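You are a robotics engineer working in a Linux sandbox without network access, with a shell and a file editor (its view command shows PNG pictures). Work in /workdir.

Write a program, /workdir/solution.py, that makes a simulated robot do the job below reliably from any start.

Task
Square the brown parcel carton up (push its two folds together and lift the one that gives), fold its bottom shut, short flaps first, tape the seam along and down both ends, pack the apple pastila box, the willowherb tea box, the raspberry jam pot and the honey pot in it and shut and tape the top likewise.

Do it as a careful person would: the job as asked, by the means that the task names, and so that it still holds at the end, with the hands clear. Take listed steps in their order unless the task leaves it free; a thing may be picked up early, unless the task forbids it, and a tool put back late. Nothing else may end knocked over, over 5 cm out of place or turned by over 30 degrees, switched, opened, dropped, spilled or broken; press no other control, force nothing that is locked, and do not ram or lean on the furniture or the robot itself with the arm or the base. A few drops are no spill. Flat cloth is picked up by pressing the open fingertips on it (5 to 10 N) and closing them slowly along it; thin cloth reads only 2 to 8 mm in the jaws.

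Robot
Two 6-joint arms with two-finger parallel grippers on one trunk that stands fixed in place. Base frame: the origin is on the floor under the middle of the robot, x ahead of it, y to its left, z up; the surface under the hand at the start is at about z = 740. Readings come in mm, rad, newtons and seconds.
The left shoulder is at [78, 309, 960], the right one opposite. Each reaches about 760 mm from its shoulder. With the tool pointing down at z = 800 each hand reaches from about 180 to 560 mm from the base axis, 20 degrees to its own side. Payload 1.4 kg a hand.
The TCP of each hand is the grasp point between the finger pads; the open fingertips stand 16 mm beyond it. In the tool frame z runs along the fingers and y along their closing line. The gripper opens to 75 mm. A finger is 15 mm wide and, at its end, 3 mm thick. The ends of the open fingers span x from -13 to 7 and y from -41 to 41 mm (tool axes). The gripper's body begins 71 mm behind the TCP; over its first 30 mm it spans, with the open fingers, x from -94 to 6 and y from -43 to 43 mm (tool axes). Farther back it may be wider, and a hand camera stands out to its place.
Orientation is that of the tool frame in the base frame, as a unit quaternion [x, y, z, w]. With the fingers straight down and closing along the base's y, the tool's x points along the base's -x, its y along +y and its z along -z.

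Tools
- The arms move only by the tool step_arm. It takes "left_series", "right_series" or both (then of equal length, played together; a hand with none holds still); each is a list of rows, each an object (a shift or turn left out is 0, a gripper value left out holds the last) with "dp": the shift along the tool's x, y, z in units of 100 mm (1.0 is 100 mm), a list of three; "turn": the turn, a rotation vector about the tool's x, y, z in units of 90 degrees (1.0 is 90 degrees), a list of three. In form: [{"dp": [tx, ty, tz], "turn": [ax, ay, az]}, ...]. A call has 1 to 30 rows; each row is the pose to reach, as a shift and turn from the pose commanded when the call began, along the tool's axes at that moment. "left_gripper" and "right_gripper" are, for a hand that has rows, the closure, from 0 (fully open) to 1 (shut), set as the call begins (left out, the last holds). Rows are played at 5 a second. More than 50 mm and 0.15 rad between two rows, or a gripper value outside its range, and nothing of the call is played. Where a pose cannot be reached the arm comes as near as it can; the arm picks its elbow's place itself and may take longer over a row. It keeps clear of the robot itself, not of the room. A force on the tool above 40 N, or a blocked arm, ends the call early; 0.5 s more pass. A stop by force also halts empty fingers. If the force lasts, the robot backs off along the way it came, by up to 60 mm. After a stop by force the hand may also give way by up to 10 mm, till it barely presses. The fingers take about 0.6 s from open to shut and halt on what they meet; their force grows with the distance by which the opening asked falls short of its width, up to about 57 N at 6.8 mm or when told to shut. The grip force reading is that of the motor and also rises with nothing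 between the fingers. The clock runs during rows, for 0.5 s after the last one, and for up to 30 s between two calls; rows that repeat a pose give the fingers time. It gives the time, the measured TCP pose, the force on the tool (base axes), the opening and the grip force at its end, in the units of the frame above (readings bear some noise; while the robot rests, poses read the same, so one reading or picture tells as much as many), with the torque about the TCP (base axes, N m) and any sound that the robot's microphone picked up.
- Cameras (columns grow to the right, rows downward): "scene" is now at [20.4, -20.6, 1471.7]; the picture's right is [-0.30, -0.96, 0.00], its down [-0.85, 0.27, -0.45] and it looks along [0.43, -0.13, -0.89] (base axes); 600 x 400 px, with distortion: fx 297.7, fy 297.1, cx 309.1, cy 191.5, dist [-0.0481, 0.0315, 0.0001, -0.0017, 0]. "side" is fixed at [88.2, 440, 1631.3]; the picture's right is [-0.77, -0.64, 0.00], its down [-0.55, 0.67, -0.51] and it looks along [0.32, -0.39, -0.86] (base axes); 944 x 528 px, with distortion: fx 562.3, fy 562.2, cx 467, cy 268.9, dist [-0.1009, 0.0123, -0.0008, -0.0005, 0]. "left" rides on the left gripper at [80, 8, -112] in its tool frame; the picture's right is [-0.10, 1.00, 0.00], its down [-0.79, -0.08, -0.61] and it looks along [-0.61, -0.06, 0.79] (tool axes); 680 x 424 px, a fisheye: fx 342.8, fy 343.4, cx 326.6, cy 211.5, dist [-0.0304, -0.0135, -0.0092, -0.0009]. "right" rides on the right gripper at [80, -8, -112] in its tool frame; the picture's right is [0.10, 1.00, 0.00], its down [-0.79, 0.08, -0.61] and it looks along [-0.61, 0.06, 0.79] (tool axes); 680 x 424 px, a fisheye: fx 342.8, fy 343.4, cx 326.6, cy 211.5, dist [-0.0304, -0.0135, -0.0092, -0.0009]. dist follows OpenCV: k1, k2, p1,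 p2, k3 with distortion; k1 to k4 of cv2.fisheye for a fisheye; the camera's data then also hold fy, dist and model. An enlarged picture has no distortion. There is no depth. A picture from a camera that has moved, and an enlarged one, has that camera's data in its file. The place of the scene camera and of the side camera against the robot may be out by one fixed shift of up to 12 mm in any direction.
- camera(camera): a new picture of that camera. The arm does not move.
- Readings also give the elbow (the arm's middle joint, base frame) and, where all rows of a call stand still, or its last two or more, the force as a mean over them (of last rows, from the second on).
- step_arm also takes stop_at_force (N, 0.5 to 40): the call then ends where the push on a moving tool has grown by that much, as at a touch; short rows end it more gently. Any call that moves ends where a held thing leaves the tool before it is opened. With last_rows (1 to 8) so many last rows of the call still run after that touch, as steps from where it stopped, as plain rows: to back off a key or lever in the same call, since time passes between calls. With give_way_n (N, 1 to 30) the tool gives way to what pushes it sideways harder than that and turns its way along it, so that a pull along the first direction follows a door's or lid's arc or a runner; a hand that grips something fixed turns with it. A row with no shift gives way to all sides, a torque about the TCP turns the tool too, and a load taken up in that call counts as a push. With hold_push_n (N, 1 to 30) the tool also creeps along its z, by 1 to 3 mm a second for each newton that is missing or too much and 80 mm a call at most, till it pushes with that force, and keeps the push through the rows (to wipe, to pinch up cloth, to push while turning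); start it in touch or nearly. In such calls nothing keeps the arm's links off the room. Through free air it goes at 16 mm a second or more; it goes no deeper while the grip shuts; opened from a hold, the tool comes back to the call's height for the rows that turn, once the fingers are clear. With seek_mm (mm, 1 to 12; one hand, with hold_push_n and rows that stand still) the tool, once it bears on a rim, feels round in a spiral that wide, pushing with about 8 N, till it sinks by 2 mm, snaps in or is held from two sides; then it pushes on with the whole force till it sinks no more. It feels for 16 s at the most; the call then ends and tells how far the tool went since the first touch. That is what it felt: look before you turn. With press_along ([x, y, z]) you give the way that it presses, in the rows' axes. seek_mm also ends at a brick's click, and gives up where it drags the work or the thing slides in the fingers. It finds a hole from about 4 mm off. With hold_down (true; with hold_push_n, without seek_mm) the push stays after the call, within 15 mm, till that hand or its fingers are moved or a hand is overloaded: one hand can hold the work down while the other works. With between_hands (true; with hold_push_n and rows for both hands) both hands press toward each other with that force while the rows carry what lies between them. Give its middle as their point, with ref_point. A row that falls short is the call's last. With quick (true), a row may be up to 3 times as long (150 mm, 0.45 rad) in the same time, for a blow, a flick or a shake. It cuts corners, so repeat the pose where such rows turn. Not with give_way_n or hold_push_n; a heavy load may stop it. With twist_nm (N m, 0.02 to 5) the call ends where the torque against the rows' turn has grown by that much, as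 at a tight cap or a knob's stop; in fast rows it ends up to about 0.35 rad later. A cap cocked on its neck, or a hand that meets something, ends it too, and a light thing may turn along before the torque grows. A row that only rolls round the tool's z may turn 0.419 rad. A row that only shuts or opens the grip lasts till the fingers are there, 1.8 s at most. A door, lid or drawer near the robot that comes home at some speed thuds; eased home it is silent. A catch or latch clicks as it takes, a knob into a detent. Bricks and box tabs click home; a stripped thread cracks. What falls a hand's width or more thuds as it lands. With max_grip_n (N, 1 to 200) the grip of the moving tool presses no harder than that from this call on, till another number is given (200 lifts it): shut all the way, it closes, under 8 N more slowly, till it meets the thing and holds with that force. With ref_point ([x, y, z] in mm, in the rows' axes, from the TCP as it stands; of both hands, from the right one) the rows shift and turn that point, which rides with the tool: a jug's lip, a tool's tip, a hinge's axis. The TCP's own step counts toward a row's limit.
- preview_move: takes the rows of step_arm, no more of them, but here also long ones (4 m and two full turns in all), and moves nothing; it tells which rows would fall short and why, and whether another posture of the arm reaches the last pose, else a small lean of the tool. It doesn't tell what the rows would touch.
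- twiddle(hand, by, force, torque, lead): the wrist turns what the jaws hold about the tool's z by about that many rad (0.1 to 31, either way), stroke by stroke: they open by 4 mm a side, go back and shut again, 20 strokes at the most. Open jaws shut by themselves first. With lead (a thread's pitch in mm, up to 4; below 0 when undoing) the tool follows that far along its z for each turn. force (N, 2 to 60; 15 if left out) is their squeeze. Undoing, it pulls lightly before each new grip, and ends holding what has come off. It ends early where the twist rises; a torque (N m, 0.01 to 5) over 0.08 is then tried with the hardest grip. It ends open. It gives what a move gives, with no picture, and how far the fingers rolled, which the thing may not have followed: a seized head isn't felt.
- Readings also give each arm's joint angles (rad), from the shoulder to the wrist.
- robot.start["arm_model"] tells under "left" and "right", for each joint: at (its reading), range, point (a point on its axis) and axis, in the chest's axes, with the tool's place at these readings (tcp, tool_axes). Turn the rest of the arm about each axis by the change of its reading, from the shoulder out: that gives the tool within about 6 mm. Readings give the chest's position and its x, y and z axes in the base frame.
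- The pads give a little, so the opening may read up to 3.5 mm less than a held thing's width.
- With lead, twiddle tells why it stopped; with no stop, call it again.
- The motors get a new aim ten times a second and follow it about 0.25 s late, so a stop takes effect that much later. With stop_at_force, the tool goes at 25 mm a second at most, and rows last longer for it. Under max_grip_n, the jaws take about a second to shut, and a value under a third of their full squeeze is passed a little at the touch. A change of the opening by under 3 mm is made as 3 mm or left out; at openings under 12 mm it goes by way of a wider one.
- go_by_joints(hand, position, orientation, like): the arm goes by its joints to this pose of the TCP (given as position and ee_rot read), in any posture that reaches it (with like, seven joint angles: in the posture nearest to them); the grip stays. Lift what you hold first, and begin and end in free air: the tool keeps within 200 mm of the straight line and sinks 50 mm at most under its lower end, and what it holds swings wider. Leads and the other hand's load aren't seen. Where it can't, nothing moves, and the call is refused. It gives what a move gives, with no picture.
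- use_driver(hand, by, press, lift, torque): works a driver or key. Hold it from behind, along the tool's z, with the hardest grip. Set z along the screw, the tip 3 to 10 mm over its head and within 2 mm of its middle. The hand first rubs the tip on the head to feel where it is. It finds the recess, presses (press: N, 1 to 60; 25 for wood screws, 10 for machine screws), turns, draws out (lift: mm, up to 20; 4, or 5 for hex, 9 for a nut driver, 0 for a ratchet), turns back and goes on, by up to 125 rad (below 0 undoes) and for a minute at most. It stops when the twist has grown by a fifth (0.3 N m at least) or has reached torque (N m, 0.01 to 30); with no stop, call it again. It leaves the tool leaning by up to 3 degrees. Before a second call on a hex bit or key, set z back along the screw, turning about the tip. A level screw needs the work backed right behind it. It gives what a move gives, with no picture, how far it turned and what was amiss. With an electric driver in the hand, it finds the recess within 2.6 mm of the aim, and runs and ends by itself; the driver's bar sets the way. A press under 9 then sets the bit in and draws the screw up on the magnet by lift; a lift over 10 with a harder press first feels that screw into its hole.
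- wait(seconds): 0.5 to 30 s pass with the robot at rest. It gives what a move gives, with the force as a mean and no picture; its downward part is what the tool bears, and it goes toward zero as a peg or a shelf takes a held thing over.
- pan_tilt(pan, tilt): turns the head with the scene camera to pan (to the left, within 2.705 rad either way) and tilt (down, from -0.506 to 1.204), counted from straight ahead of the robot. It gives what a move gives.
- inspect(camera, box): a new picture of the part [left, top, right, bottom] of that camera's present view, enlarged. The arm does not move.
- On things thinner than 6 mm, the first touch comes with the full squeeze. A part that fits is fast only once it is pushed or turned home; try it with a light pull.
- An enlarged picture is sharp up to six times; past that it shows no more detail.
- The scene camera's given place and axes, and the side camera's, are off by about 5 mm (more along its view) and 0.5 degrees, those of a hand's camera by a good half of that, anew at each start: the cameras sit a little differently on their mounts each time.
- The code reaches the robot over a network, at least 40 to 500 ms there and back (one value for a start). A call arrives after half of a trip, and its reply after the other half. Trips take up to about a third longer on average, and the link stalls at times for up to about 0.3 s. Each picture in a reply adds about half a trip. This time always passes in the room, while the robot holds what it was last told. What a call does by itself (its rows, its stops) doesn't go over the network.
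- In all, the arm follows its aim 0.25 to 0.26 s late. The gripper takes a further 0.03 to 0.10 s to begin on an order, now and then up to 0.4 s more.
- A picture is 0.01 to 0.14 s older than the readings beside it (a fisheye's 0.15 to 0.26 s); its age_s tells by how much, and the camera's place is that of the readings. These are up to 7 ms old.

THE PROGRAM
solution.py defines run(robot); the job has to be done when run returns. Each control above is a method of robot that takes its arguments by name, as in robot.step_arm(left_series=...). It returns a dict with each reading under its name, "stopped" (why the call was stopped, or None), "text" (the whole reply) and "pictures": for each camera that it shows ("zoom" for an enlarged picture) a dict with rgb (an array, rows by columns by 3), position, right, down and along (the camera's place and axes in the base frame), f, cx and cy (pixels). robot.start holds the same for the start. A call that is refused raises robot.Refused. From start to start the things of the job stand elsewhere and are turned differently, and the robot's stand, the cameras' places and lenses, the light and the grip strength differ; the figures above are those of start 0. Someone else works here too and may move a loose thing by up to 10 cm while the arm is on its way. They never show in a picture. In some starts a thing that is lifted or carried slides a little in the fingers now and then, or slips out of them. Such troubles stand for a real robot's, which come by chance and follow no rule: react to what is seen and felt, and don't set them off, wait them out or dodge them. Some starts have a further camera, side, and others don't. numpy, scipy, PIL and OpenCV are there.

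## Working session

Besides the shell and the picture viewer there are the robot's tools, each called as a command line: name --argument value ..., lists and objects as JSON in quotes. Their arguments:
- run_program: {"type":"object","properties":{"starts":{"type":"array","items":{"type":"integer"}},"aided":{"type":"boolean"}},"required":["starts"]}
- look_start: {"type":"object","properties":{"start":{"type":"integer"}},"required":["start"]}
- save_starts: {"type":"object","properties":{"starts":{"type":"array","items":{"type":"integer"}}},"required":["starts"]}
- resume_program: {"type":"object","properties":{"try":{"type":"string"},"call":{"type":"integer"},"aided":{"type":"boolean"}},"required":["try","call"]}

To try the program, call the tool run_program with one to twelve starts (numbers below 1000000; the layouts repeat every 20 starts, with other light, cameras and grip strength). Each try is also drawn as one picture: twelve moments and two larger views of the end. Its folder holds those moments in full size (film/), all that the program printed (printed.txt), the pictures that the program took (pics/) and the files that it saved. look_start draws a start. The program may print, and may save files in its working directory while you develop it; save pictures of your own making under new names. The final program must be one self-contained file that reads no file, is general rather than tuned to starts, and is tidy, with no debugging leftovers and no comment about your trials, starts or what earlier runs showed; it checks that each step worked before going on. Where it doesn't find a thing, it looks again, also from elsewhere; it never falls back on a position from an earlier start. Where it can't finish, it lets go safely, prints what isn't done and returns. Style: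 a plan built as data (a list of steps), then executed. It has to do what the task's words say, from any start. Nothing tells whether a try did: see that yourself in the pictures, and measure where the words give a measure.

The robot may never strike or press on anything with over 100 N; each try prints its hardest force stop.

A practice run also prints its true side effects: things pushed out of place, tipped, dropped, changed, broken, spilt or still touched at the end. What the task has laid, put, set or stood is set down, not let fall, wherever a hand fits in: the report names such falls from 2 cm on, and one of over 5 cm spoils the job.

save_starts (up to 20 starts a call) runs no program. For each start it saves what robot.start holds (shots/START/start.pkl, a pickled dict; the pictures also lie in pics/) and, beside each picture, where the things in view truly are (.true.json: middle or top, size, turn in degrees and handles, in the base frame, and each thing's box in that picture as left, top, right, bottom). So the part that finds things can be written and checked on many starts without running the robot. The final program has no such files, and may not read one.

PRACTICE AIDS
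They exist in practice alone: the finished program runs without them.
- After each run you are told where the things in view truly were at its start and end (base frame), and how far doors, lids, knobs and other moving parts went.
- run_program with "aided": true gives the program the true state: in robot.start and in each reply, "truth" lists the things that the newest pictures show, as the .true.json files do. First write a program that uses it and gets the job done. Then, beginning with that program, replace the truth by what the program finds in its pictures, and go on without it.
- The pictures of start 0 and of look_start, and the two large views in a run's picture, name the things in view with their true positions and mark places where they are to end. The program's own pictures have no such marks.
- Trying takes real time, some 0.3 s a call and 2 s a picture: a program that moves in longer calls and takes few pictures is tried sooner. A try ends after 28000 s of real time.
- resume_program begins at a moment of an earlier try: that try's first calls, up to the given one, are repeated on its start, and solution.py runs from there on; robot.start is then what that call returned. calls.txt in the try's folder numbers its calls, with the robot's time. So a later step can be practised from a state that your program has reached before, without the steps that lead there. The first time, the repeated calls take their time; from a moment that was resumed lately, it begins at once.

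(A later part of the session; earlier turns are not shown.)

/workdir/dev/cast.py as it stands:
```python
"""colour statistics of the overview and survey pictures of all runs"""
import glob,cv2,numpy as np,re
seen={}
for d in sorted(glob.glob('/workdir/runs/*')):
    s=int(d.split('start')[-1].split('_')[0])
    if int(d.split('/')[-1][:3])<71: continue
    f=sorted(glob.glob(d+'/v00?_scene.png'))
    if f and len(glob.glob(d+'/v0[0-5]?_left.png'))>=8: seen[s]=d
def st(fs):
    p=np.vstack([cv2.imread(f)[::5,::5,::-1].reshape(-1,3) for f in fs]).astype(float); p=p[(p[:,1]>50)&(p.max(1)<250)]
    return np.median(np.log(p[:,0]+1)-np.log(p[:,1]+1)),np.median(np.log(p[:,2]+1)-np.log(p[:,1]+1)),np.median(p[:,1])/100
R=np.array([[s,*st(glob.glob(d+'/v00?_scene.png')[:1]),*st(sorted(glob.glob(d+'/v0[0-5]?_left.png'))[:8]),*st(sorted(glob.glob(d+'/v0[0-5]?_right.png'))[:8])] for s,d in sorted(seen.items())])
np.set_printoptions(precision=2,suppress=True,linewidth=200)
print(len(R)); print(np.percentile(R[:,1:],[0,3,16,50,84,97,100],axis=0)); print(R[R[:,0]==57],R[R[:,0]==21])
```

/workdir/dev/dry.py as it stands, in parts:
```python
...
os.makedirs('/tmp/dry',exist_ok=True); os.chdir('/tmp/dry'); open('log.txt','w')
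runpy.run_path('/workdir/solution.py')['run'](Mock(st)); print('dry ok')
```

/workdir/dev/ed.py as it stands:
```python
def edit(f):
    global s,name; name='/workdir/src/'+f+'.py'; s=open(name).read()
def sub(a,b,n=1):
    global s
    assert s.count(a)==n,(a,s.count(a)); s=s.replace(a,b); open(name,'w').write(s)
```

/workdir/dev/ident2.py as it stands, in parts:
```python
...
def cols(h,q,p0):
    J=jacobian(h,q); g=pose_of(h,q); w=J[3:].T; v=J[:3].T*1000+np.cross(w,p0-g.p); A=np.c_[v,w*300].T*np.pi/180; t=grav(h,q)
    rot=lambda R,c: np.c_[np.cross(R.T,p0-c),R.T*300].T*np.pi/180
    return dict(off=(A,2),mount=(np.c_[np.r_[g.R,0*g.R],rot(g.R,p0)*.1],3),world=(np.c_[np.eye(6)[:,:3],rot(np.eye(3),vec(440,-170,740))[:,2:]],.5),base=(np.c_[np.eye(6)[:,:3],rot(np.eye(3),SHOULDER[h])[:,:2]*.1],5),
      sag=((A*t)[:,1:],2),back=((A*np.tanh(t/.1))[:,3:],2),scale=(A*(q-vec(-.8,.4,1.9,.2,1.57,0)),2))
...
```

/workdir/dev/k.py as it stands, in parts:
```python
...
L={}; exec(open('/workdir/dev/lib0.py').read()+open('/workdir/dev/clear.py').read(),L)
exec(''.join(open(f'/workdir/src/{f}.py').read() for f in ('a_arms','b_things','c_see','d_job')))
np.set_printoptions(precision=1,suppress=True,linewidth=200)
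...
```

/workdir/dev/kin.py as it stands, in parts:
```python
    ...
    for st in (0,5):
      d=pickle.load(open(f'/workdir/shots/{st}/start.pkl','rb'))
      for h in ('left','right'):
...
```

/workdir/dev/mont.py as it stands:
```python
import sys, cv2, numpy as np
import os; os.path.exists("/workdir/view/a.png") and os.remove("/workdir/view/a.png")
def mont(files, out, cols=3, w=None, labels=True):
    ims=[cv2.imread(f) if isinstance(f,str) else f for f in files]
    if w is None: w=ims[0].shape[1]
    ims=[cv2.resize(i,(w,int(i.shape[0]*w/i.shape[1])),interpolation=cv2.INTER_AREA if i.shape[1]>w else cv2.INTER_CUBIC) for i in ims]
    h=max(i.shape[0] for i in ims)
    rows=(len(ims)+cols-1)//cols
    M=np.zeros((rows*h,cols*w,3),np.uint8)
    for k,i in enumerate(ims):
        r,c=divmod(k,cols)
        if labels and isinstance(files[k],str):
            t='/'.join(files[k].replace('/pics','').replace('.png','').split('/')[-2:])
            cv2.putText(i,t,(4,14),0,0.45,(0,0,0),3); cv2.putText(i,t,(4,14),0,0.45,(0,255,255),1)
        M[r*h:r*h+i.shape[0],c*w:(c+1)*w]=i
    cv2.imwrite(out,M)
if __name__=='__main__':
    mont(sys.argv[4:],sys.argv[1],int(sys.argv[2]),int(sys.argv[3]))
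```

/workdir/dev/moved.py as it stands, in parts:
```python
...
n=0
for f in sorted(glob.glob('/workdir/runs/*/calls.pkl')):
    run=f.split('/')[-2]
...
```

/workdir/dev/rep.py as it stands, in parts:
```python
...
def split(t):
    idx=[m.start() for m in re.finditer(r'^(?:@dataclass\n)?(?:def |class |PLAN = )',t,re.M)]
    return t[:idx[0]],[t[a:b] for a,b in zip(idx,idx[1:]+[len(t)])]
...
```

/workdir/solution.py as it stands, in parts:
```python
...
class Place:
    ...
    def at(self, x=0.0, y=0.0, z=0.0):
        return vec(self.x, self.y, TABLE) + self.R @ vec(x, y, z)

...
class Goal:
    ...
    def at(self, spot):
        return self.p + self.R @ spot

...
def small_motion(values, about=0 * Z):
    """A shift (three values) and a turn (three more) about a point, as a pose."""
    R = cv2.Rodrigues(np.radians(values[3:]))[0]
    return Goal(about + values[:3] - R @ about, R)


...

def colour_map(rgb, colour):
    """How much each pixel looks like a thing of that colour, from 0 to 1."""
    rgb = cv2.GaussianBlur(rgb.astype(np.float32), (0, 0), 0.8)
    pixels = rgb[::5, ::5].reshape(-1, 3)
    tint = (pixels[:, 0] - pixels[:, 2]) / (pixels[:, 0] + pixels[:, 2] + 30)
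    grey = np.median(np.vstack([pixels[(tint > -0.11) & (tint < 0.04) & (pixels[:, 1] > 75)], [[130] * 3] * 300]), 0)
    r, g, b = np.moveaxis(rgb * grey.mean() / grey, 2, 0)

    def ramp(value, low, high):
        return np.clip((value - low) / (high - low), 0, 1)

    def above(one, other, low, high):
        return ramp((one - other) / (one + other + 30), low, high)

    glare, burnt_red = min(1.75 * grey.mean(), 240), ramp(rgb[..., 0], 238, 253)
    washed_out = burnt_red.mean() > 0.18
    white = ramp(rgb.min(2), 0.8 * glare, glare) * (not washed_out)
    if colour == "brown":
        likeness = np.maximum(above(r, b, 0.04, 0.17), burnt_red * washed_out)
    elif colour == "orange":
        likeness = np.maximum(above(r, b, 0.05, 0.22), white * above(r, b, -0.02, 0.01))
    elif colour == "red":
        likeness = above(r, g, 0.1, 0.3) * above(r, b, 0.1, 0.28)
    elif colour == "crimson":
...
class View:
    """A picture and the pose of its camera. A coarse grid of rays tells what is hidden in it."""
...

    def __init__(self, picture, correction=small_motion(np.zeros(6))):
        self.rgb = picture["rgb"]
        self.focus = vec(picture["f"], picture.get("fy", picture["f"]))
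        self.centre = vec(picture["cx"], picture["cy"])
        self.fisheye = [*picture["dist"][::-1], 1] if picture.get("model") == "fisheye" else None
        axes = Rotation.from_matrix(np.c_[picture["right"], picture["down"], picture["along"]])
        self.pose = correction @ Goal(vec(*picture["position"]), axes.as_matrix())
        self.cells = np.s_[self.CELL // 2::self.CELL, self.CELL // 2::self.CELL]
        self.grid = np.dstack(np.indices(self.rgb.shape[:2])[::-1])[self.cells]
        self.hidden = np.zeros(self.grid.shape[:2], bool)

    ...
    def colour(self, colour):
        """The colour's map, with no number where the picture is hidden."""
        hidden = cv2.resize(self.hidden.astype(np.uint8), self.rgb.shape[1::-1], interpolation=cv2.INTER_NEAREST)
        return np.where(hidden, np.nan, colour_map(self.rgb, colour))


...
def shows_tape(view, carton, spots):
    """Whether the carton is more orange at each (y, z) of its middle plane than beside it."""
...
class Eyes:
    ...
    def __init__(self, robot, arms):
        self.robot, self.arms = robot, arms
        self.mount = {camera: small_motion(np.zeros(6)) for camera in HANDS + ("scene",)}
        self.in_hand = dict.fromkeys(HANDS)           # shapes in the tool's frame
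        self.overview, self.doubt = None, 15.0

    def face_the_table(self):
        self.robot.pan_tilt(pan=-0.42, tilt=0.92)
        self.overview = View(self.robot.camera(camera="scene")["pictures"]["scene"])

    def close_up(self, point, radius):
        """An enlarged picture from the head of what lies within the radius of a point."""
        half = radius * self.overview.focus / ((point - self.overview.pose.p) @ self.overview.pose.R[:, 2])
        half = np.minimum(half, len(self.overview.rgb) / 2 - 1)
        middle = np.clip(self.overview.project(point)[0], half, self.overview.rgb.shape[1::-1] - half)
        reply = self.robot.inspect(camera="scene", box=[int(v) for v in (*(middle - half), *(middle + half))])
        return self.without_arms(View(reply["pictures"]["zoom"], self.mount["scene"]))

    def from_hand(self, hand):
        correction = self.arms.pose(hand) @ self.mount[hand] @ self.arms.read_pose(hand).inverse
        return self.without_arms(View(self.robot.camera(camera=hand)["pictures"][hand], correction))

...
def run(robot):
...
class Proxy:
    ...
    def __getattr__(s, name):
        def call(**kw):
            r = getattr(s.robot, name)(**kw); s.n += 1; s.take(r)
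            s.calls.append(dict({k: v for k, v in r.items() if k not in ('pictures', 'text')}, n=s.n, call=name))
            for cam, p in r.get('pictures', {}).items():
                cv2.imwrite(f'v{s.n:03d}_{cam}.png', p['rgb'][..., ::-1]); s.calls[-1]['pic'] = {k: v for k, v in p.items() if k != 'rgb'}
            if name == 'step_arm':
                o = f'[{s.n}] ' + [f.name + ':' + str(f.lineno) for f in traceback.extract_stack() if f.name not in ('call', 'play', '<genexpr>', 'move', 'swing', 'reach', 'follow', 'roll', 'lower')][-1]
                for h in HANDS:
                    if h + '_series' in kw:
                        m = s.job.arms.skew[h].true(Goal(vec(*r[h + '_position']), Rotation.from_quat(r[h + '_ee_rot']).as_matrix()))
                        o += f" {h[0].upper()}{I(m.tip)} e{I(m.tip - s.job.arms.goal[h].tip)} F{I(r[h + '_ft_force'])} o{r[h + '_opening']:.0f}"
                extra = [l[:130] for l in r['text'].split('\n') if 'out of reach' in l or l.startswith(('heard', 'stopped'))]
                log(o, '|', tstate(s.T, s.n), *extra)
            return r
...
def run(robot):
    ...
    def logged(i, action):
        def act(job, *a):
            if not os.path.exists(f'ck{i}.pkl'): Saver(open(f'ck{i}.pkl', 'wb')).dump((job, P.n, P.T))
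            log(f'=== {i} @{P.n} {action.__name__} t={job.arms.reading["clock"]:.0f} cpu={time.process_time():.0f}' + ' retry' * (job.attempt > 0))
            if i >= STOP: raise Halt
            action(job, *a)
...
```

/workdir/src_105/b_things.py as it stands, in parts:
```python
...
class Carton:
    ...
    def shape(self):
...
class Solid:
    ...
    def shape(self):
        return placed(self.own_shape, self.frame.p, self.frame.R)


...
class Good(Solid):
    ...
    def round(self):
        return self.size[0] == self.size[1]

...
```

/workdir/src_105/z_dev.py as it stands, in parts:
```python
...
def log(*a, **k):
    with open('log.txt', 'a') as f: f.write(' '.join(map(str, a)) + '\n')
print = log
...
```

save_starts --starts '[2020,2021,2022,2023,2024,2025,2026,2027,2028,2029,2030,2031,2032,2033,2034,2035,2036,2037,2038,2039]'

```text
shots/2020: start.pkl, pics/000_scene.true.json, pics/000_right.true.json, pics/000_left.true.json, pics/000_side.true.json
shots/2021: start.pkl, pics/000_scene.true.json, pics/000_right.true.json, pics/000_left.true.json, pics/000_side.true.json
shots/2022: start.pkl, pics/000_scene.true.json, pics/000_right.true.json, pics/000_left.true.json, pics/000_side.true.json
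shots/2023: start.pkl, pics/000_scene.true.json, pics/000_right.true.json, pics/000_left.true.json, pics/000_side.true.json
shots/2024: start.pkl, pics/000_scene.true.json, pics/000_right.true.json, pics/000_left.true.json, pics/000_side.true.json
shots/2025: start.pkl, pics/000_scene.true.json, pics/000_right.true.json, pics/000_left.true.json, pics/000_side.true.json
shots/2026: start.pkl, pics/000_scene.true.json, pics/000_right.true.json, pics/000_left.true.json, pics/000_side.true.json
shots/2027: start.pkl, pics/000_scene.true.json, pics/000_right.true.json, pics/000_left.true.json, pics/000_side.true.json
shots/2028: start.pkl, pics/000_scene.true.json, pics/000_right.true.json, pics/000_left.true.json, pics/000_side.true.json
shots/2029: start.pkl, pics/000_scene.true.json, pics/000_right.true.json, pics/000_left.true.json, pics/000_side.true.json
shots/2030: start.pkl, pics/000_scene.true.json, pics/000_right.true.json, pics/000_left.true.json, pics/000_side.true.json
shots/2031: start.pkl, pics/000_scene.true.json, pics/000_right.true.json, pics/000_left.true.json, pics/000_side.true.json
shots/2032: start.pkl, pics/000_scene.true.json, pics/000_right.true.json, pics/000_left.true.json, pics/000_side.true.json
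shots/2033: start.pkl, pics/000_scene.true.json, pics/000_right.true.json, pics/000_left.true.json, pics/000_side.true.json
shots/2034: start.pkl, pics/000_scene.true.json, pics/000_right.true.json, pics/000_left.true.json, pics/000_side.true.json
shots/2035: start.pkl, pics/000_scene.true.json, pics/000_right.true.json, pics/000_left.true.json, pics/000_side.true.json
shots/2036: start.pkl, pics/000_scene.true.json, pics/000_right.true.json, pics/000_left.true.json, pics/000_side.true.json
shots/2037: start.pkl, pics/000_scene.true.json, pics/000_right.true.json, pics/000_left.true.json, pics/000_side.true.json
shots/2038: start.pkl, pics/000_scene.true.json, pics/000_right.true.json, pics/000_left.true.json, pics/000_side.true.json
shots/2039: start.pkl, pics/000_scene.true.json, pics/000_right.true.json, pics/000_left.true.json, pics/000_side.true.json
```

save_starts --starts '[2040,2041,2042,2043,2044,2045,2046,2047,2048,2049,2050,2051,2052,2053,2054,2055,2056,2057,2058,2059]'

```text
shots/2040: start.pkl, pics/000_scene.true.json, pics/000_right.true.json, pics/000_left.true.json, pics/000_side.true.json
shots/2041: start.pkl, pics/000_scene.true.json, pics/000_right.true.json, pics/000_left.true.json, pics/000_side.true.json
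shots/2042: start.pkl, pics/000_scene.true.json, pics/000_right.true.json, pics/000_left.true.json, pics/000_side.true.json
shots/2043: start.pkl, pics/000_scene.true.json, pics/000_right.true.json, pics/000_left.true.json, pics/000_side.true.json
shots/2044: start.pkl, pics/000_scene.true.json, pics/000_right.true.json, pics/000_left.true.json, pics/000_side.true.json
shots/2045: start.pkl, pics/000_scene.true.json, pics/000_right.true.json, pics/000_left.true.json, pics/000_side.true.json
shots/2046: start.pkl, pics/000_scene.true.json, pics/000_right.true.json, pics/000_left.true.json, pics/000_side.true.json
shots/2047: start.pkl, pics/000_scene.true.json, pics/000_right.true.json, pics/000_left.true.json, pics/000_side.true.json
shots/2048: start.pkl, pics/000_scene.true.json, pics/000_right.true.json, pics/000_left.true.json, pics/000_side.true.json
shots/2049: start.pkl, pics/000_scene.true.json, pics/000_right.true.json, pics/000_left.true.json, pics/000_side.true.json
shots/2050: start.pkl, pics/000_scene.true.json, pics/000_right.true.json, pics/000_left.true.json, pics/000_side.true.json
shots/2051: start.pkl, pics/000_scene.true.json, pics/000_right.true.json, pics/000_left.true.json, pics/000_side.true.json
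shots/2052: start.pkl, pics/000_scene.true.json, pics/000_right.true.json, pics/000_left.true.json, pics/000_side.true.json
shots/2053: start.pkl, pics/000_scene.true.json, pics/000_right.true.json, pics/000_left.true.json, pics/000_side.true.json
shots/2054: start.pkl, pics/000_scene.true.json, pics/000_right.true.json, pics/000_left.true.json, pics/000_side.true.json
shots/2055: start.pkl, pics/000_scene.true.json, pics/000_right.true.json, pics/000_left.true.json, pics/000_side.true.json
shots/2056: start.pkl, pics/000_scene.true.json, pics/000_right.true.json, pics/000_left.true.json, pics/000_side.true.json
shots/2057: start.pkl, pics/000_scene.true.json, pics/000_right.true.json, pics/000_left.true.json, pics/000_side.true.json
shots/2058: start.pkl, pics/000_scene.true.json, pics/000_right.true.json, pics/000_left.true.json, pics/000_side.true.json
shots/2059: start.pkl, pics/000_scene.true.json, pics/000_right.true.json, pics/000_left.true.json, pics/000_side.true.json
```

save_starts --starts '[2060,2061,2062,2063,2064,2065,2066,2067,2068,2069,2070,2071,2072,2073,2074,2075,2076,2077,2078,2079]'

```text
shots/2060: start.pkl, pics/000_scene.true.json, pics/000_right.true.json, pics/000_left.true.json, pics/000_side.true.json
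shots/2061: start.pkl, pics/000_scene.true.json, pics/000_right.true.json, pics/000_left.true.json, pics/000_side.true.json
shots/2062: start.pkl, pics/000_scene.true.json, pics/000_right.true.json, pics/000_left.true.json, pics/000_side.true.json
shots/2063: start.pkl, pics/000_scene.true.json, pics/000_right.true.json, pics/000_left.true.json, pics/000_side.true.json
shots/2064: start.pkl, pics/000_scene.true.json, pics/000_right.true.json, pics/000_left.true.json, pics/000_side.true.json
shots/2065: start.pkl, pics/000_scene.true.json, pics/000_right.true.json, pics/000_left.true.json, pics/000_side.true.json
shots/2066: start.pkl, pics/000_scene.true.json, pics/000_right.true.json, pics/000_left.true.json, pics/000_side.true.json
shots/2067: start.pkl, pics/000_scene.true.json, pics/000_right.true.json, pics/000_left.true.json, pics/000_side.true.json
shots/2068: start.pkl, pics/000_scene.true.json, pics/000_right.true.json, pics/000_left.true.json, pics/000_side.true.json
shots/2069: start.pkl, pics/000_scene.true.json, pics/000_right.true.json, pics/000_left.true.json, pics/000_side.true.json
shots/2070: start.pkl, pics/000_scene.true.json, pics/000_right.true.json, pics/000_left.true.json, pics/000_side.true.json
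shots/2071: start.pkl, pics/000_scene.true.json, pics/000_right.true.json, pics/000_left.true.json, pics/000_side.true.json
shots/2072: start.pkl, pics/000_scene.true.json, pics/000_right.true.json, pics/000_left.true.json, pics/000_side.true.json
shots/2073: start.pkl, pics/000_scene.true.json, pics/000_right.true.json, pics/000_left.true.json, pics/000_side.true.json
shots/2074: start.pkl, pics/000_scene.true.json, pics/000_right.true.json, pics/000_left.true.json, pics/000_side.true.json
shots/2075: start.pkl, pics/000_scene.true.json, pics/000_right.true.json, pics/000_left.true.json, pics/000_side.true.json
shots/2076: start.pkl, pics/000_scene.true.json, pics/000_right.true.json, pics/000_left.true.json, pics/000_side.true.json
shots/2077: start.pkl, pics/000_scene.true.json, pics/000_right.true.json, pics/000_left.true.json, pics/000_side.true.json
shots/2078: start.pkl, pics/000_scene.true.json, pics/000_right.true.json, pics/000_left.true.json, pics/000_side.true.json
shots/2079: start.pkl, pics/000_scene.true.json, pics/000_right.true.json, pics/000_left.true.json, pics/000_side.true.json
```

save_starts --starts '[2080,2081,2082,2083,2084,2085,2086,2087,2088,2089,2090,2091,2092,2093,2094,2095,2096,2097,2098,2099]'

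```text
shots/2080: start.pkl, pics/000_scene.true.json, pics/000_right.true.json, pics/000_left.true.json, pics/000_side.true.json
shots/2081: start.pkl, pics/000_scene.true.json, pics/000_right.true.json, pics/000_left.true.json, pics/000_side.true.json
shots/2082: start.pkl, pics/000_scene.true.json, pics/000_right.true.json, pics/000_left.true.json, pics/000_side.true.json
shots/2083: start.pkl, pics/000_scene.true.json, pics/000_right.true.json, pics/000_left.true.json, pics/000_side.true.json
shots/2084: start.pkl, pics/000_scene.true.json, pics/000_right.true.json, pics/000_left.true.json, pics/000_side.true.json
shots/2085: start.pkl, pics/000_scene.true.json, pics/000_right.true.json, pics/000_left.true.json, pics/000_side.true.json
shots/2086: start.pkl, pics/000_scene.true.json, pics/000_right.true.json, pics/000_left.true.json, pics/000_side.true.json
shots/2087: start.pkl, pics/000_scene.true.json, pics/000_right.true.json, pics/000_left.true.json, pics/000_side.true.json
shots/2088: start.pkl, pics/000_scene.true.json, pics/000_right.true.json, pics/000_left.true.json, pics/000_side.true.json
shots/2089: start.pkl, pics/000_scene.true.json, pics/000_right.true.json, pics/000_left.true.json, pics/000_side.true.json
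shots/2090: start.pkl, pics/000_scene.true.json, pics/000_right.true.json, pics/000_left.true.json, pics/000_side.true.json
shots/2091: start.pkl, pics/000_scene.true.json, pics/000_right.true.json, pics/000_left.true.json, pics/000_side.true.json
shots/2092: start.pkl, pics/000_scene.true.json, pics/000_right.true.json, pics/000_left.true.json, pics/000_side.true.json
shots/2093: start.pkl, pics/000_scene.true.json, pics/000_right.true.json, pics/000_left.true.json, pics/000_side.true.json
shots/2094: start.pkl, pics/000_scene.true.json, pics/000_right.true.json, pics/000_left.true.json, pics/000_side.true.json
shots/2095: start.pkl, pics/000_scene.true.json, pics/000_right.true.json, pics/000_left.true.json, pics/000_side.true.json
shots/2096: start.pkl, pics/000_scene.true.json, pics/000_right.true.json, pics/000_left.true.json, pics/000_side.true.json
shots/2097: start.pkl, pics/000_scene.true.json, pics/000_right.true.json, pics/000_left.true.json, pics/000_side.true.json
shots/2098: start.pkl, pics/000_scene.true.json, pics/000_right.true.json, pics/000_left.true.json, pics/000_side.true.json
shots/2099: start.pkl, pics/000_scene.true.json, pics/000_right.true.json, pics/000_left.true.json, pics/000_side.true.json
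```

save_starts --starts '[2100,2101,2102,2103,2104,2105,2106,2107,2108,2109,2110,2111,2112,2113,2114,2115,2116,2117,2118,2119]'

```text
shots/2100: start.pkl, pics/000_scene.true.json, pics/000_right.true.json, pics/000_left.true.json, pics/000_side.true.json
shots/2101: start.pkl, pics/000_scene.true.json, pics/000_right.true.json, pics/000_left.true.json, pics/000_side.true.json
shots/2102: start.pkl, pics/000_scene.true.json, pics/000_right.true.json, pics/000_left.true.json, pics/000_side.true.json
shots/2103: start.pkl, pics/000_scene.true.json, pics/000_right.true.json, pics/000_left.true.json, pics/000_side.true.json
shots/2104: start.pkl, pics/000_scene.true.json, pics/000_right.true.json, pics/000_left.true.json, pics/000_side.true.json
shots/2105: start.pkl, pics/000_scene.true.json, pics/000_right.true.json, pics/000_left.true.json, pics/000_side.true.json
shots/2106: start.pkl, pics/000_scene.true.json, pics/000_right.true.json, pics/000_left.true.json, pics/000_side.true.json
shots/2107: start.pkl, pics/000_scene.true.json, pics/000_right.true.json, pics/000_left.true.json, pics/000_side.true.json
shots/2108: start.pkl, pics/000_scene.true.json, pics/000_right.true.json, pics/000_left.true.json, pics/000_side.true.json
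shots/2109: start.pkl, pics/000_scene.true.json, pics/000_right.true.json, pics/000_left.true.json, pics/000_side.true.json
shots/2110: start.pkl, pics/000_scene.true.json, pics/000_right.true.json, pics/000_left.true.json, pics/000_side.true.json
shots/2111: start.pkl, pics/000_scene.true.json, pics/000_right.true.json, pics/000_left.true.json, pics/000_side.true.json
shots/2112: start.pkl, pics/000_scene.true.json, pics/000_right.true.json, pics/000_left.true.json, pics/000_side.true.json
shots/2113: start.pkl, pics/000_scene.true.json, pics/000_right.true.json, pics/000_left.true.json, pics/000_side.true.json
shots/2114: start.pkl, pics/000_scene.true.json, pics/000_right.true.json, pics/000_left.true.json, pics/000_side.true.json
shots/2115: start.pkl, pics/000_scene.true.json, pics/000_right.true.json, pics/000_left.true.json, pics/000_side.true.json
shots/2116: start.pkl, pics/000_scene.true.json, pics/000_right.true.json, pics/000_left.true.json, pics/000_side.true.json
shots/2117: start.pkl, pics/000_scene.true.json, pics/000_right.true.json, pics/000_left.true.json, pics/000_side.true.json
shots/2118: start.pkl, pics/000_scene.true.json, pics/000_right.true.json, pics/000_left.true.json, pics/000_side.true.json
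shots/2119: start.pkl, pics/000_scene.true.json, pics/000_right.true.json, pics/000_left.true.json, pics/000_side.true.json
```

```bash
cd /workdir; cat > dev/tails.py <<'E'
"""the most unusual cameras among the saved starts"""
import cv2,os,numpy as np
np.set_printoptions(precision=2,suppress=True,linewidth=200)
names='r/g b/g median burnt sat contrast sharp grain'.split()
for c in ('scene','left','right','side'):
    S,R=[],[]
    for s in sorted(map(int,os.listdir('/workdir/shots'))):
        im=cv2.imread(f'/workdir/shots/{s}/pics/000_{c}.png')
        if im is None: continue
        im=im[...,::-1].astype(np.float32); h,w=im.shape[:2]; im=im[:,w//8:-w//8]
        p=cv2.blur(im,(3,3))[::3,::3].reshape(-1,3); burnt=(p.max(1)>250).mean(); g=np.percentile(p[:,1],[20,50,80]); p=p[(p[:,1]>50)&(p.max(1)<250)]
        l=np.log(p+1); a,b=l[:,0]-l[:,1],l[:,2]-l[:,1]; y=im[...,1]
        d1=np.abs(cv2.GaussianBlur(y,(0,0),0.7)-cv2.GaussianBlur(y,(0,0),1.4)); d2=np.abs(cv2.GaussianBlur(y,(0,0),2)-cv2.GaussianBlur(y,(0,0),4))
        S.append(s); R.append([np.median(a),np.median(b),g[1]/100,burnt,np.subtract(*np.percentile(a-b,[95,10])),np.log(g[2]/g[0]),np.percentile(d1,99)/np.percentile(d2,99),np.median(np.abs(y-cv2.blur(y,(3,3))))])
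    S,R=np.array(S),np.array(R); m=np.median(R,0); sd=np.subtract(*np.percentile(R,[84,16],axis=0))/2
    print(c,len(S))
    for k,n in enumerate(names):
        o=np.argsort(R[:,k]); print(f'  {n} {m[k]:.2f}±{sd[k]:.2f}',' '.join(f'{S[i]}:{R[i,k]:.2f}' for i in [*o[:3],*o[-3:]] if abs(R[i,k]-m[k])>2.6*sd[k]))
E
python3 dev/tails.py
```

```text
scene 180
  r/g -0.01±0.03 2046:-0.21 57:-0.20 2040:-0.13
  b/g -0.04±0.03 2031:-0.14 1023:-0.14 2046:0.11
  median 1.25±0.17 2036:0.80 2070:1.75
  burnt 0.02±0.02 2046:0.09 2070:0.17
  sat 0.70±0.07 2091:0.91 2076:0.91
  contrast 0.83±0.08 11:0.53 1020:0.56 2017:0.57 2040:1.04
  sharp 0.77±0.08 
  grain 1.22±0.39 
left 180
  r/g -0.00±0.03 2053:-0.23 2084:-0.13 1007:-0.11 1027:0.08 2092:0.12
  b/g -0.06±0.03 2087:-0.18 2092:-0.17 1027:-0.16 2053:0.05
  median 1.28±0.17 1031:0.61 1011:1.90
  burnt 0.00±0.01 2064:0.11 2096:0.14 2036:0.24
  sat 0.69±0.08 2036:0.41 2023:0.44 2090:0.45
  contrast 0.87±0.13 
  sharp 0.63±0.08 
  grain 1.00±0.33 
right 180
  r/g -0.01±0.04 
  b/g -0.04±0.04 1023:-0.15
  median 1.42±0.14 1015:1.02 2038:2.02 1017:2.02 21:2.51
  burnt 0.01±0.03 1017:0.28 2090:0.34 21:0.53
  sat 0.60±0.07 1015:0.80 2057:0.80 2045:0.84
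  contrast 1.00±0.09 21:0.60 1013:1.27 2075:1.27 1016:1.28
  sharp 0.62±0.08 
  grain 0.89±0.39 
side 180
  r/g -0.01±0.03 2058:-0.12 2098:-0.11 2086:-0.11 2057:0.11 1028:0.12 5:0.19
  b/g -0.05±0.04 5:-0.21
  median 1.29±0.11 2057:0.93 2002:0.97 1011:1.63 2035:1.71 19:1.78
  burnt 0.04±0.04 2060:0.14 5:0.18 19:0.20
  sat 0.67±0.11 2096:0.97 2003:0.99
  contrast 0.80±0.14 2083:1.19
  sharp 0.78±0.08 
  grain 1.00±0.33 
```

```bash
cd /workdir && python3 dev/mont.py view/a.png 4 340 $(for x in 2046:scene 57:scene 2070:scene 2036:scene 2053:left 2092:left 1031:left 2036:left 2090:right 21:right 5:side 19:side; do echo shots/${x%:*}/pics/000_${x#*:}.png; done); cat dev/rep.py | head -60
```

```text
"""rep.py FILE  < new text: replaces top-level defs/classes/assignments with the same names (append before PLAN if new)"""
import sys,re
f=sys.argv[1]; s=open(f).read(); new=sys.stdin.read()
def split(t):
    idx=[m.start() for m in re.finditer(r'^(?:@dataclass\n)?(?:def |class |PLAN = )',t,re.M)]
    return t[:idx[0]],[t[a:b] for a,b in zip(idx,idx[1:]+[len(t)])]
name=lambda b: re.search(r'^(?:def |class )(\w+)|^(PLAN)',b,re.M).group(0)
head,old=split(s); _,blocks=split(new); last=None
for b in blocks:
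    b=b.rstrip('\n')+'\n\n\n'; names=[name(o) for o in old]
    if name(b) in names: last=names.index(name(b)); old[last]=b
    else:
        last=last+1 if last is not None else names.index('PLAN') if 'PLAN' in names else len(old); old.insert(last,b)
for n in sys.argv[2:]: old=[o for o in old if name(o).split()[-1]!=n]
open(f,'w').write((head+''.join(o.rstrip('\n')+'\n\n\n' for o in old)).rstrip('\n')+'\n')
```

View /workdir/view/a.png

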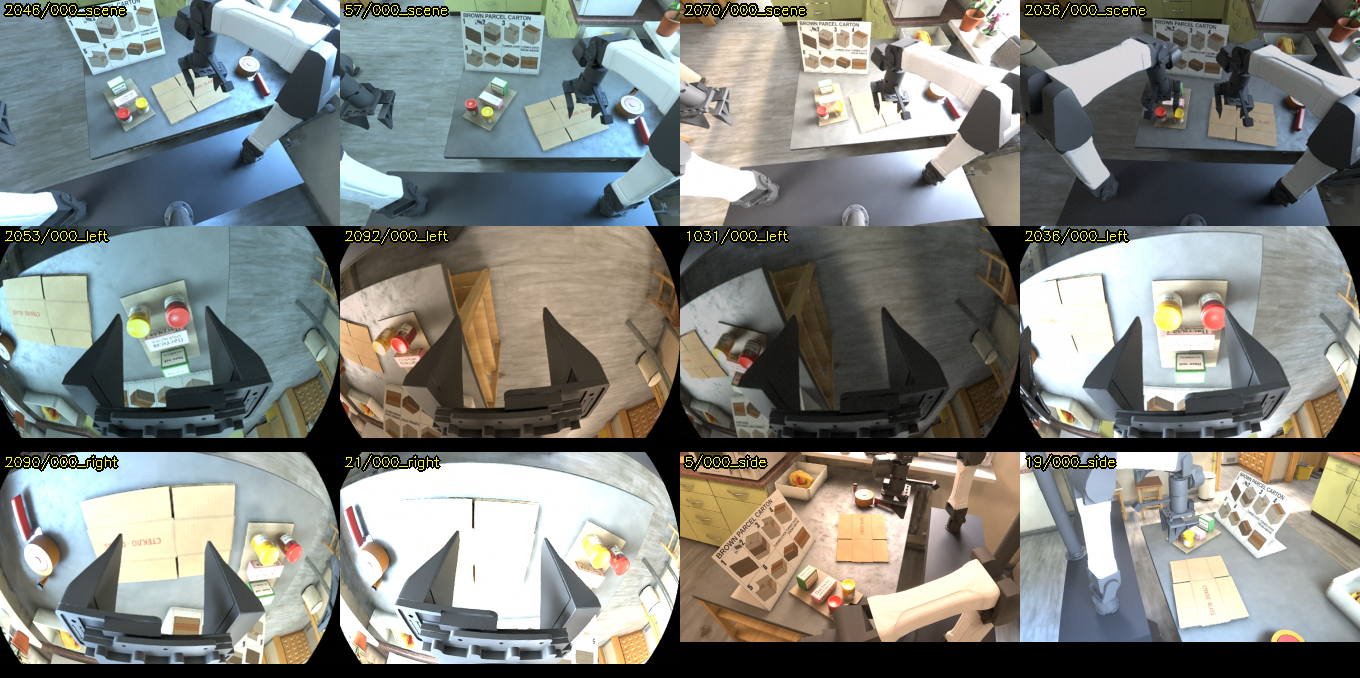

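```bash
cd /workdir && cat >> dev/cast.py <<'E'
def est(f,lo,hi):
    p=cv2.blur(cv2.imread(f)[...,::-1].astype(np.float32),(5,5))[::5,::5].reshape(-1,3); p=p[(p.min(1)>35)&(p.max(1)<235)]
    p=p[np.argsort(p[:,0]/p[:,2])[int(lo*len(p)):int(hi*len(p))]]; return np.log(np.median(p/p[:,1:2],0))[::2]
for lo,hi in ((0,1),(0.2,0.6),(0.15,0.45),(0.05,0.35)):
    for k,c in enumerate(('scene','left','right')):
        E=np.array([est(glob.glob(f'/workdir/runs/*_start{s}/pics/000_{c}.png')[0],lo,hi) for s in sorted(seen)]); T=R[:,1+3*k:3+3*k]; D=E-(T-np.median(T,0)); t=D[:,0]-D[:,1]
        print(lo,hi,c,'mean',D.mean(0)*100,'sd',D.std(0)*100,'r/b range',(100*(t.min()-t.mean())).round(),(100*(t.max()-t.mean())).round())
E
python3 dev/cast.py | tail -12
```

```text
51
[[-0.21 -0.12  1.03 -0.14 -0.11  1.12 -0.07 -0.12  1.16]
 [-0.07 -0.12  1.1  -0.09 -0.1   1.21 -0.07 -0.1   1.22]
 [-0.04 -0.09  1.24 -0.05 -0.07  1.3  -0.05 -0.06  1.32]
 [-0.02 -0.06  1.35 -0.02 -0.03  1.37 -0.03 -0.03  1.39]
 [ 0.02 -0.02  1.49  0.02  0.01  1.46 -0.01  0.01  1.47]
 [ 0.04 -0.    1.64  0.05  0.03  1.52  0.03  0.04  1.52]
 [ 0.06  0.04  1.71  0.06  0.09  1.6   0.06  0.08  1.57]]
[[57.   -0.21  0.04  1.49  0.04 -0.03  1.33 -0.04 -0.02  1.41]] [[21.   -0.01 -0.06  1.26 -0.08  0.01  1.37 -0.06  0.01  1.57]]Traceback (most recent call last):
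  File "/workdir/dev/cast.py", line 20, in <module>
    E=np.array([est(glob.glob(f'/workdir/runs/*_start{s}/pics/000_{c}.png')[0],lo,hi) for s in sorted(seen)]); T=R[:,1+3*k:3+3*k]; D=E-(T-np.median(T,0)); t=D[:,0]-D[:,1]
                    ~~~~~~~~~~~~~~~~~~~~~~~~~~~~~~~~~~~~~~~~~~~~~~~~~~~~~~~^^^
IndexError: list index out of range
```

```bash
cd /workdir && python3 - <<'E'
s=open('dev/cast.py').read()
s=s.replace("for lo,hi in ((0,1)","first=lambda s,c:(glob.glob(f'/workdir/runs/*_start{s}/pics/000_{c}.png')+glob.glob(f'/workdir/shots/{s}/pics/000_{c}.png'))\nkeep=[s for s in sorted(seen) if first(s,'scene')]; R=R[np.isin(R[:,0],keep)]; seen=keep\nfor lo,hi in ((0,1)")
s=s.replace("est(glob.glob(f'/workdir/runs/*_start{s}/pics/000_{c}.png')[0]","est(first(s,c)[0]")
open('dev/cast.py','w').write(s)
E
python3 dev/cast.py | tail -12
```

```text
0 1 scene mean [-1.52 -4.66] sd [0.54 0.77] r/b range -5.0 2.0
0 1 left mean [ 0.22 -6.38] sd [1.78 1.83] r/b range -6.0 11.0
0 1 right mean [-1.8  -4.71] sd [0.74 0.9 ] r/b range -3.0 4.0
0.2 0.6 scene mean [-2.19 -3.21] sd [1.01 1.24] r/b range -9.0 3.0
0.2 0.6 left mean [-0.42 -5.4 ] sd [1.56 1.66] r/b range -5.0 9.0
0.2 0.6 right mean [-3.03 -2.9 ] sd [0.37 0.69] r/b range -3.0 2.0
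0.15 0.45 scene mean [-3.57 -0.64] sd [1.46 2.05] r/b range -11.0 6.0
0.15 0.45 left mean [-1.12 -4.31] sd [1.16 1.36] r/b range -4.0 7.0
0.15 0.45 right mean [-4.17 -0.94] sd [0.51 0.84] r/b range -4.0 3.0
0.05 0.35 scene mean [-6.16  3.4 ] sd [2.02 2.84] r/b range -11.0 9.0
0.05 0.35 left mean [-2.21 -2.68] sd [0.74 0.97] r/b range -4.0 5.0
0.05 0.35 right mean [-5.86  1.9 ] sd [0.87 1.27] r/b range -4.0 5.0
```

```bash
cd /workdir && cat > /tmp/e.py <<'E'
exec(open('/workdir/dev/ed.py').read()); edit('c_see')
sub('''def colour_map(rgb, colour):
    """How much each pixel looks like a thing of that colour, from 0 to 1."""
    rgb = cv2.GaussianBlur(rgb.astype(np.float32), (0, 0), 0.8)
    pixels = rgb[::5, ::5].reshape(-1, 3)
''','''def colour_cast(rgb):
    """A camera's gains in red, green and blue, from a picture of the room, which is a warm grey on the whole."""
    pixels = cv2.blur(rgb, (5, 5)).reshape(-1, 3)
    pixels = pixels[(pixels.min(1) > 20) & (pixels.max(1) < 235)]
    return np.median(pixels / pixels.mean(1, keepdims=True), 0) / (1.01, 1.02, 0.97)


def ramp(value, low, high):
    return np.clip((value - low) / (high - low), 0, 1)


def colour_map(raw, cast, colour):
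    """How much each pixel looks like a thing of that colour, from 0 to 1."""
    raw = cv2.GaussianBlur(raw.astype(np.float32), (0, 0), 0.8)
    rgb, burnt = raw / cast.astype(np.float32), ramp(raw, 238, 253)
    rgb += ramp(raw, 246, 254) * (rgb.max(2, keepdims=True) - rgb)
    pixels = rgb[::5, ::5].reshape(-1, 3)
''')
sub('''    def ramp(value, low, high):
        return np.clip((value - low) / (high - low), 0, 1)

    def above''','''    def above''')
sub("ramp(rgb[..., 0], 238, 253)\n    washed_out","burnt[..., 0]\n    washed_out")
sub('''picture, correction=small_motion(np.zeros(6))):
        self.rgb = picture["rgb"]
''','''picture, cast, correction=small_motion(np.zeros(6))):
        self.rgb, self.cast = picture["rgb"], cast
''')
sub("colour_map(self.rgb, colour)","colour_map(self.rgb, self.cast, colour)")
sub('''        self.in_hand = dict''','''        self.cast = {camera: colour_cast(robot.start["pictures"][camera]["rgb"]) for camera in self.mount}
        self.in_hand = dict''')
sub('''["pictures"]["scene"])''','''["pictures"]["scene"], self.cast["scene"])''')
sub('''["zoom"], self.mount''','''["zoom"], self.cast["scene"], self.mount''')
sub('''["pictures"][hand], correction)''','''["pictures"][hand], self.cast[hand], correction)''')
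E
python3 /tmp/e.py; ls runs/108_start50 | grep -v "^v\|^ck"; ls runs/108_start50/pics | head -5
cat > dev/ab.py <<'E'
"""ab.py RUN_startN [r g b gain]: replays a run with its own code and does each fit again with the present src (pictures tinted by the gains)"""
import sys,os,glob,pickle,types,copy,cv2,numpy as np,tempfile,traceback
d='/workdir/runs/'+sys.argv[1]; G=np.array([float(x) for x in sys.argv[2:5]] or [1,1,1]); os.chdir(tempfile.mkdtemp()); cv2.setNumThreads(1)
def load(n,t): m=types.ModuleType(n); sys.modules[n]=m; exec(compile(t,n,'exec'),m.__dict__); return m
A=load('A',open(d+'/solution.py').read().replace('cv2.imwrite(','(lambda *a:0)(').replace("if not os.path.exists(f'ck","if 0 and os.path.exists(f'ck"))
B=load('B',''.join(l for f in 'a_arms b_things c_see d_job'.split() for l in open(f'/workdir/src/{f}.py') if '# DEV' not in l))
C=pickle.load(open(d+'/calls.pkl','rb')); s=sys.argv[1].split('start')[1]; START=pickle.load(open(f'/workdir/shots/{s}/start.pkl','rb'))
tint=lambda im: np.where(im.min(2,keepdims=True)>250,255,np.clip(im*G,0,255)).astype(np.uint8)
CAST={c:B.colour_cast(tint(START['pictures'][c]['rgb'])) for c in ('scene','left','right')}
class End(BaseException): pass
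class Robot:
    start=START; n=0
    class Refused(Exception): pass
    def __getattr__(s,name):
        if name=='dry': raise AttributeError
        def call(**kw):
            if s.n>=len(C) or C[s.n]['call']!=name: raise End
            c=dict(C[s.n],text=''); s.n+=1
            if 'pic' in c:
                f=glob.glob(f'{d}/v{c["n"]:03d}_*.png')[0]; c['pictures']={f.split('_')[-1][:-4]:dict(c['pic'],rgb=cv2.imread(f)[...,::-1].copy(),cam=kw['camera'])}
            return c
        return call
R=Robot(); init=A.View.__init__
def vi(self,p,*a): init(self,p,*a); self.cam=p['cam']
A.View.__init__=vi
def vb(v): w=copy.copy(v); w.__class__=B.View; w.rgb=tint(v.rgb); w.cast=CAST[v.cam]; return w
OUT=[]; FA=[]; FB=[]; am,af,at=A.match,A.fit,A.shows_tape
def match(v,t,doubt):
    a=am(v,t,doubt); b=B.match(vb(v),t,doubt); oa,ob=a[0]>t.least_fit,b[0]>t.least_fit
    if oa: FA.append(a[0]); FB.append(b[0])
    e=np.hypot(a[1].place.x-b[1].place.x,a[1].place.y-b[1].place.y) if oa and ob else 0
    if oa!=ob or e>4 or b[0]<min(a[0]-0.1,t.least_fit+0.08) and oa: OUT.append(f'{R.n}:{t.name.split()[-2:][0]}/{v.cam[0]} {a[0]:.2f}>{b[0]:.2f} {e:.0f}mm')
    return a
def fit(views,colour,scene,spread,*r):
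    a=af(views,colour,scene,spread,*r)
    if r:
        b=B.fit([vb(v) for v in views],colour,scene,spread,*r)
        if len(views)>1: OUT.append('cal '+' '.join(f'{x[2][0]:.2f}/{x[2][1:9].mean():.2f}/{x[2][9:].mean():.2f}' for x in (a,b))+f' d{np.abs((a[0]-b[0])/spread).max():.1f}')
        elif a[2][0]>0.6 and (b[2][0]<0.5 or np.abs(a[0]-b[0]).max()>3): OUT.append(f'{R.n}:held {a[2][0]:.2f}>{b[2][0]:.2f}')
    return a
def tape(v,c,sp):
    a=at(v,c,sp)
    if a!=B.shows_tape(vb(v),c,sp): OUT.append(f'{R.n}:TAPE')
    return a
A.match,A.fit,A.shows_tape=match,fit,tape
try: A.run(R)
except End: pass
print(sys.argv[1],R.n,'/',len(C),f'fit {np.mean(FA):.3f}>{np.mean(FB):.3f}','; '.join(OUT[:int(os.environ.get("N",9))]),len(OUT))
E
ls shots | grep -E "^(4[0-9]|5[0-9]|3[0-9])$" | tr '\n' ' '
```

```text
calls.pkl
calls.txt
film
film.png
log.txt
pics
printed.txt
solution.py
000_left.json
000_left.png
000_right.json
000_right.png
000_scene.json
41 57 
```

save_starts --starts '[46,49,50,51,52,53,54,55,56,58,59,37,42,43]'

```text
shots/46: start.pkl, pics/000_scene.true.json, pics/000_right.true.json, pics/000_left.true.json, pics/000_side.true.json
shots/49: start.pkl, pics/000_scene.true.json, pics/000_right.true.json, pics/000_left.true.json, pics/000_side.true.json
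shots/50: start.pkl, pics/000_scene.true.json, pics/000_right.true.json, pics/000_left.true.json, pics/000_side.true.json
shots/51: start.pkl, pics/000_scene.true.json, pics/000_right.true.json, pics/000_left.true.json, pics/000_side.true.json
shots/52: start.pkl, pics/000_scene.true.json, pics/000_right.true.json, pics/000_left.true.json, pics/000_side.true.json
shots/53: start.pkl, pics/000_scene.true.json, pics/000_right.true.json, pics/000_left.true.json, pics/000_side.true.json
shots/54: start.pkl, pics/000_scene.true.json, pics/000_right.true.json, pics/000_left.true.json, pics/000_side.true.json
shots/55: start.pkl, pics/000_scene.true.json, pics/000_right.true.json, pics/000_left.true.json, pics/000_side.true.json
shots/56: start.pkl, pics/000_scene.true.json, pics/000_right.true.json, pics/000_left.true.json, pics/000_side.true.json
shots/58: start.pkl, pics/000_scene.true.json, pics/000_right.true.json, pics/000_left.true.json, pics/000_side.true.json
shots/59: start.pkl, pics/000_scene.true.json, pics/000_right.true.json, pics/000_left.true.json, pics/000_side.true.json
shots/37: start.pkl, pics/000_scene.true.json, pics/000_right.true.json, pics/000_left.true.json, pics/000_side.true.json
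shots/42: start.pkl, pics/000_scene.true.json, pics/000_right.true.json, pics/000_left.true.json, pics/000_side.true.json
shots/43: start.pkl, pics/000_scene.true.json, pics/000_right.true.json, pics/000_left.true.json, pics/000_side.true.json
```

```bash
cd /workdir; time (ls runs | grep -E "^(105|107|108)" | grep -v start57 | OMP_NUM_THREADS=1 xargs -P2 -n1 python3 dev/ab.py 2>&1 | tail -30)
```

```text
105_start37 338 / 470 fit 0.889>0.888 cal 1.00/0.68/0.99 1.00/0.92/1.00 d1.0 1
105_start43 88 / 454 fit 0.851>0.875 cal 0.98/0.95/0.93 1.00/0.94/0.88 d0.6 1
105_start42 477 / 477 fit 0.825>0.811 cal 1.00/0.97/0.98 1.00/0.97/0.96 d0.4; 407:tape/s 0.48>0.47 0mm; 462:tape/s 0.48>0.45 0mm; 476:tape/s 0.49>0.47 0mm; 476:tape/s 0.53>0.44 0mm; 476:tape/s 0.57>0.30 0mm 6
107_start46 449 / 449 fit 0.877>0.871 cal 1.00/0.94/1.00 0.99/0.86/0.99 d1.0 1
107_start49 318 / 457 fit 0.874>0.868 cal 1.00/0.91/0.99 1.00/0.91/0.99 d1.4 1
108_start51 95 / 457 fit 0.884>0.857 cal 1.00/0.94/1.00 1.00/0.89/0.99 d0.6 1
108_start50 441 / 446 fit 0.884>0.874 cal 1.00/0.89/1.00 1.00/0.91/1.00 d0.1; 205:carton/s 0.85>0.69 2mm; 234:pastila/s 0.78>0.20 0mm 3
108_start52 442 / 442 fit 0.852>0.854 cal 1.00/0.94/1.00 1.00/0.94/1.00 d0.5 1
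108_start53 448 / 448 fit 0.845>0.833 cal 0.99/0.93/0.93 0.98/0.93/0.92 d0.6; 76:carton/s 0.58>0.67 0mm; 233:pastila/s 0.82>0.47 21mm 3
108_start54 460 / 460 fit 0.883>0.885 cal 1.00/0.90/0.97 1.00/0.90/0.93 d0.8 1
108_start55 455 / 455 fit 0.883>0.877 cal 1.00/0.90/0.99 0.99/0.86/0.99 d0.7; 278:jam/s 0.00>1.00 0mm 2
108_start56 459 / 459 fit 0.879>0.894 cal 1.00/0.97/0.98 1.00/0.97/1.00 d0.4 1
108_start58 469 / 469 fit 0.881>0.878 cal 1.00/0.92/0.92 1.00/0.92/0.92 d0.9 1
108_start59 456 / 456 fit 0.886>0.885 cal 1.00/0.95/1.00 1.00/0.95/1.00 d0.1 1
real	3m35.638s
user	6m36.118s
sys	0m4.888s
```

```bash
cd /workdir && cat > dev/maps.py <<'E'
"""maps.py RUN_startN:call:colour ... : picture, old map (src_105), new map"""
import sys,glob,pickle,types,cv2,numpy as np
def load(n,d): m=types.ModuleType(n); sys.modules[n]=m; exec(''.join(open(f'/workdir/{d}/{f}.py').read() for f in 'a_arms b_things c_see'.split()),m.__dict__); return m
A,B=load('A','src_105'),load('B','src'); cols=[]
for a in sys.argv[1:]:
    r,n,col=a.split(':'); f=glob.glob(f'/workdir/runs/{r}/v{int(n):03d}_*.png')[0]; im=cv2.imread(f); cam=f.split('_')[-1][:-4].replace('zoom','scene')
    cast=B.colour_cast(cv2.imread(f'/workdir/runs/{r}/pics/000_{cam}.png')[...,::-1].copy()); print(a,cast.round(2))
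    g=lambda m: cv2.cvtColor((m*255).astype(np.uint8),cv2.COLOR_GRAY2BGR)
    cols.append(np.vstack([cv2.resize(x,(330,215),interpolation=cv2.INTER_AREA) for x in (im,g(A.colour_map(im[...,::-1],col)),g(B.colour_map(im[...,::-1],cast,col)))]))
cv2.imwrite('/workdir/view/a.png',np.hstack(cols))
E
python3 dev/maps.py 108_start50:234:pink 108_start53:233:pink 105_start42:476:orange 108_start53:76:brown; grep -E "^\[(407|462|476)\] \. see" runs/105_start42/log.txt; grep -E "^\[(76|77|232|233)\] \. see" runs/108_start53/log.txt
```

```text
108_start50:234:pink [0.94 1.01 1.06]
108_start53:233:pink [1.04 1.01 0.94]
105_start42:476:orange [1.03 1.   0.97]
108_start53:76:brown [1.04 1.01 0.94]
[407] . see tape gun (440,-611,36) err(-4,-2,2) 1.0/0.80 1.0/0.80 1.0/0.80 1.0/0.80
[462] . see tape gun (426,-605,39) err(-4,-3,1) 1.0/0.84 1.0/0.84 1.0/0.08 1.0/0.44
[476] . see tape gun (457,-571,-7) err(-2,-2,0) 1.0/0.76 1.0/0.76 1.0/0.76 1.0/0.76
[76] . see carton NONE 0.8/0.58 0.8/0.57
[77] . see carton (409,-242,-4) err(3,2,-2) k102 f(0,0,0,0) 0.8/0.70 0.8/0.69
[233] . see apple pastila box (544,128,9) err(17,1,0) 0.9/0.19 0.4/0.82
```

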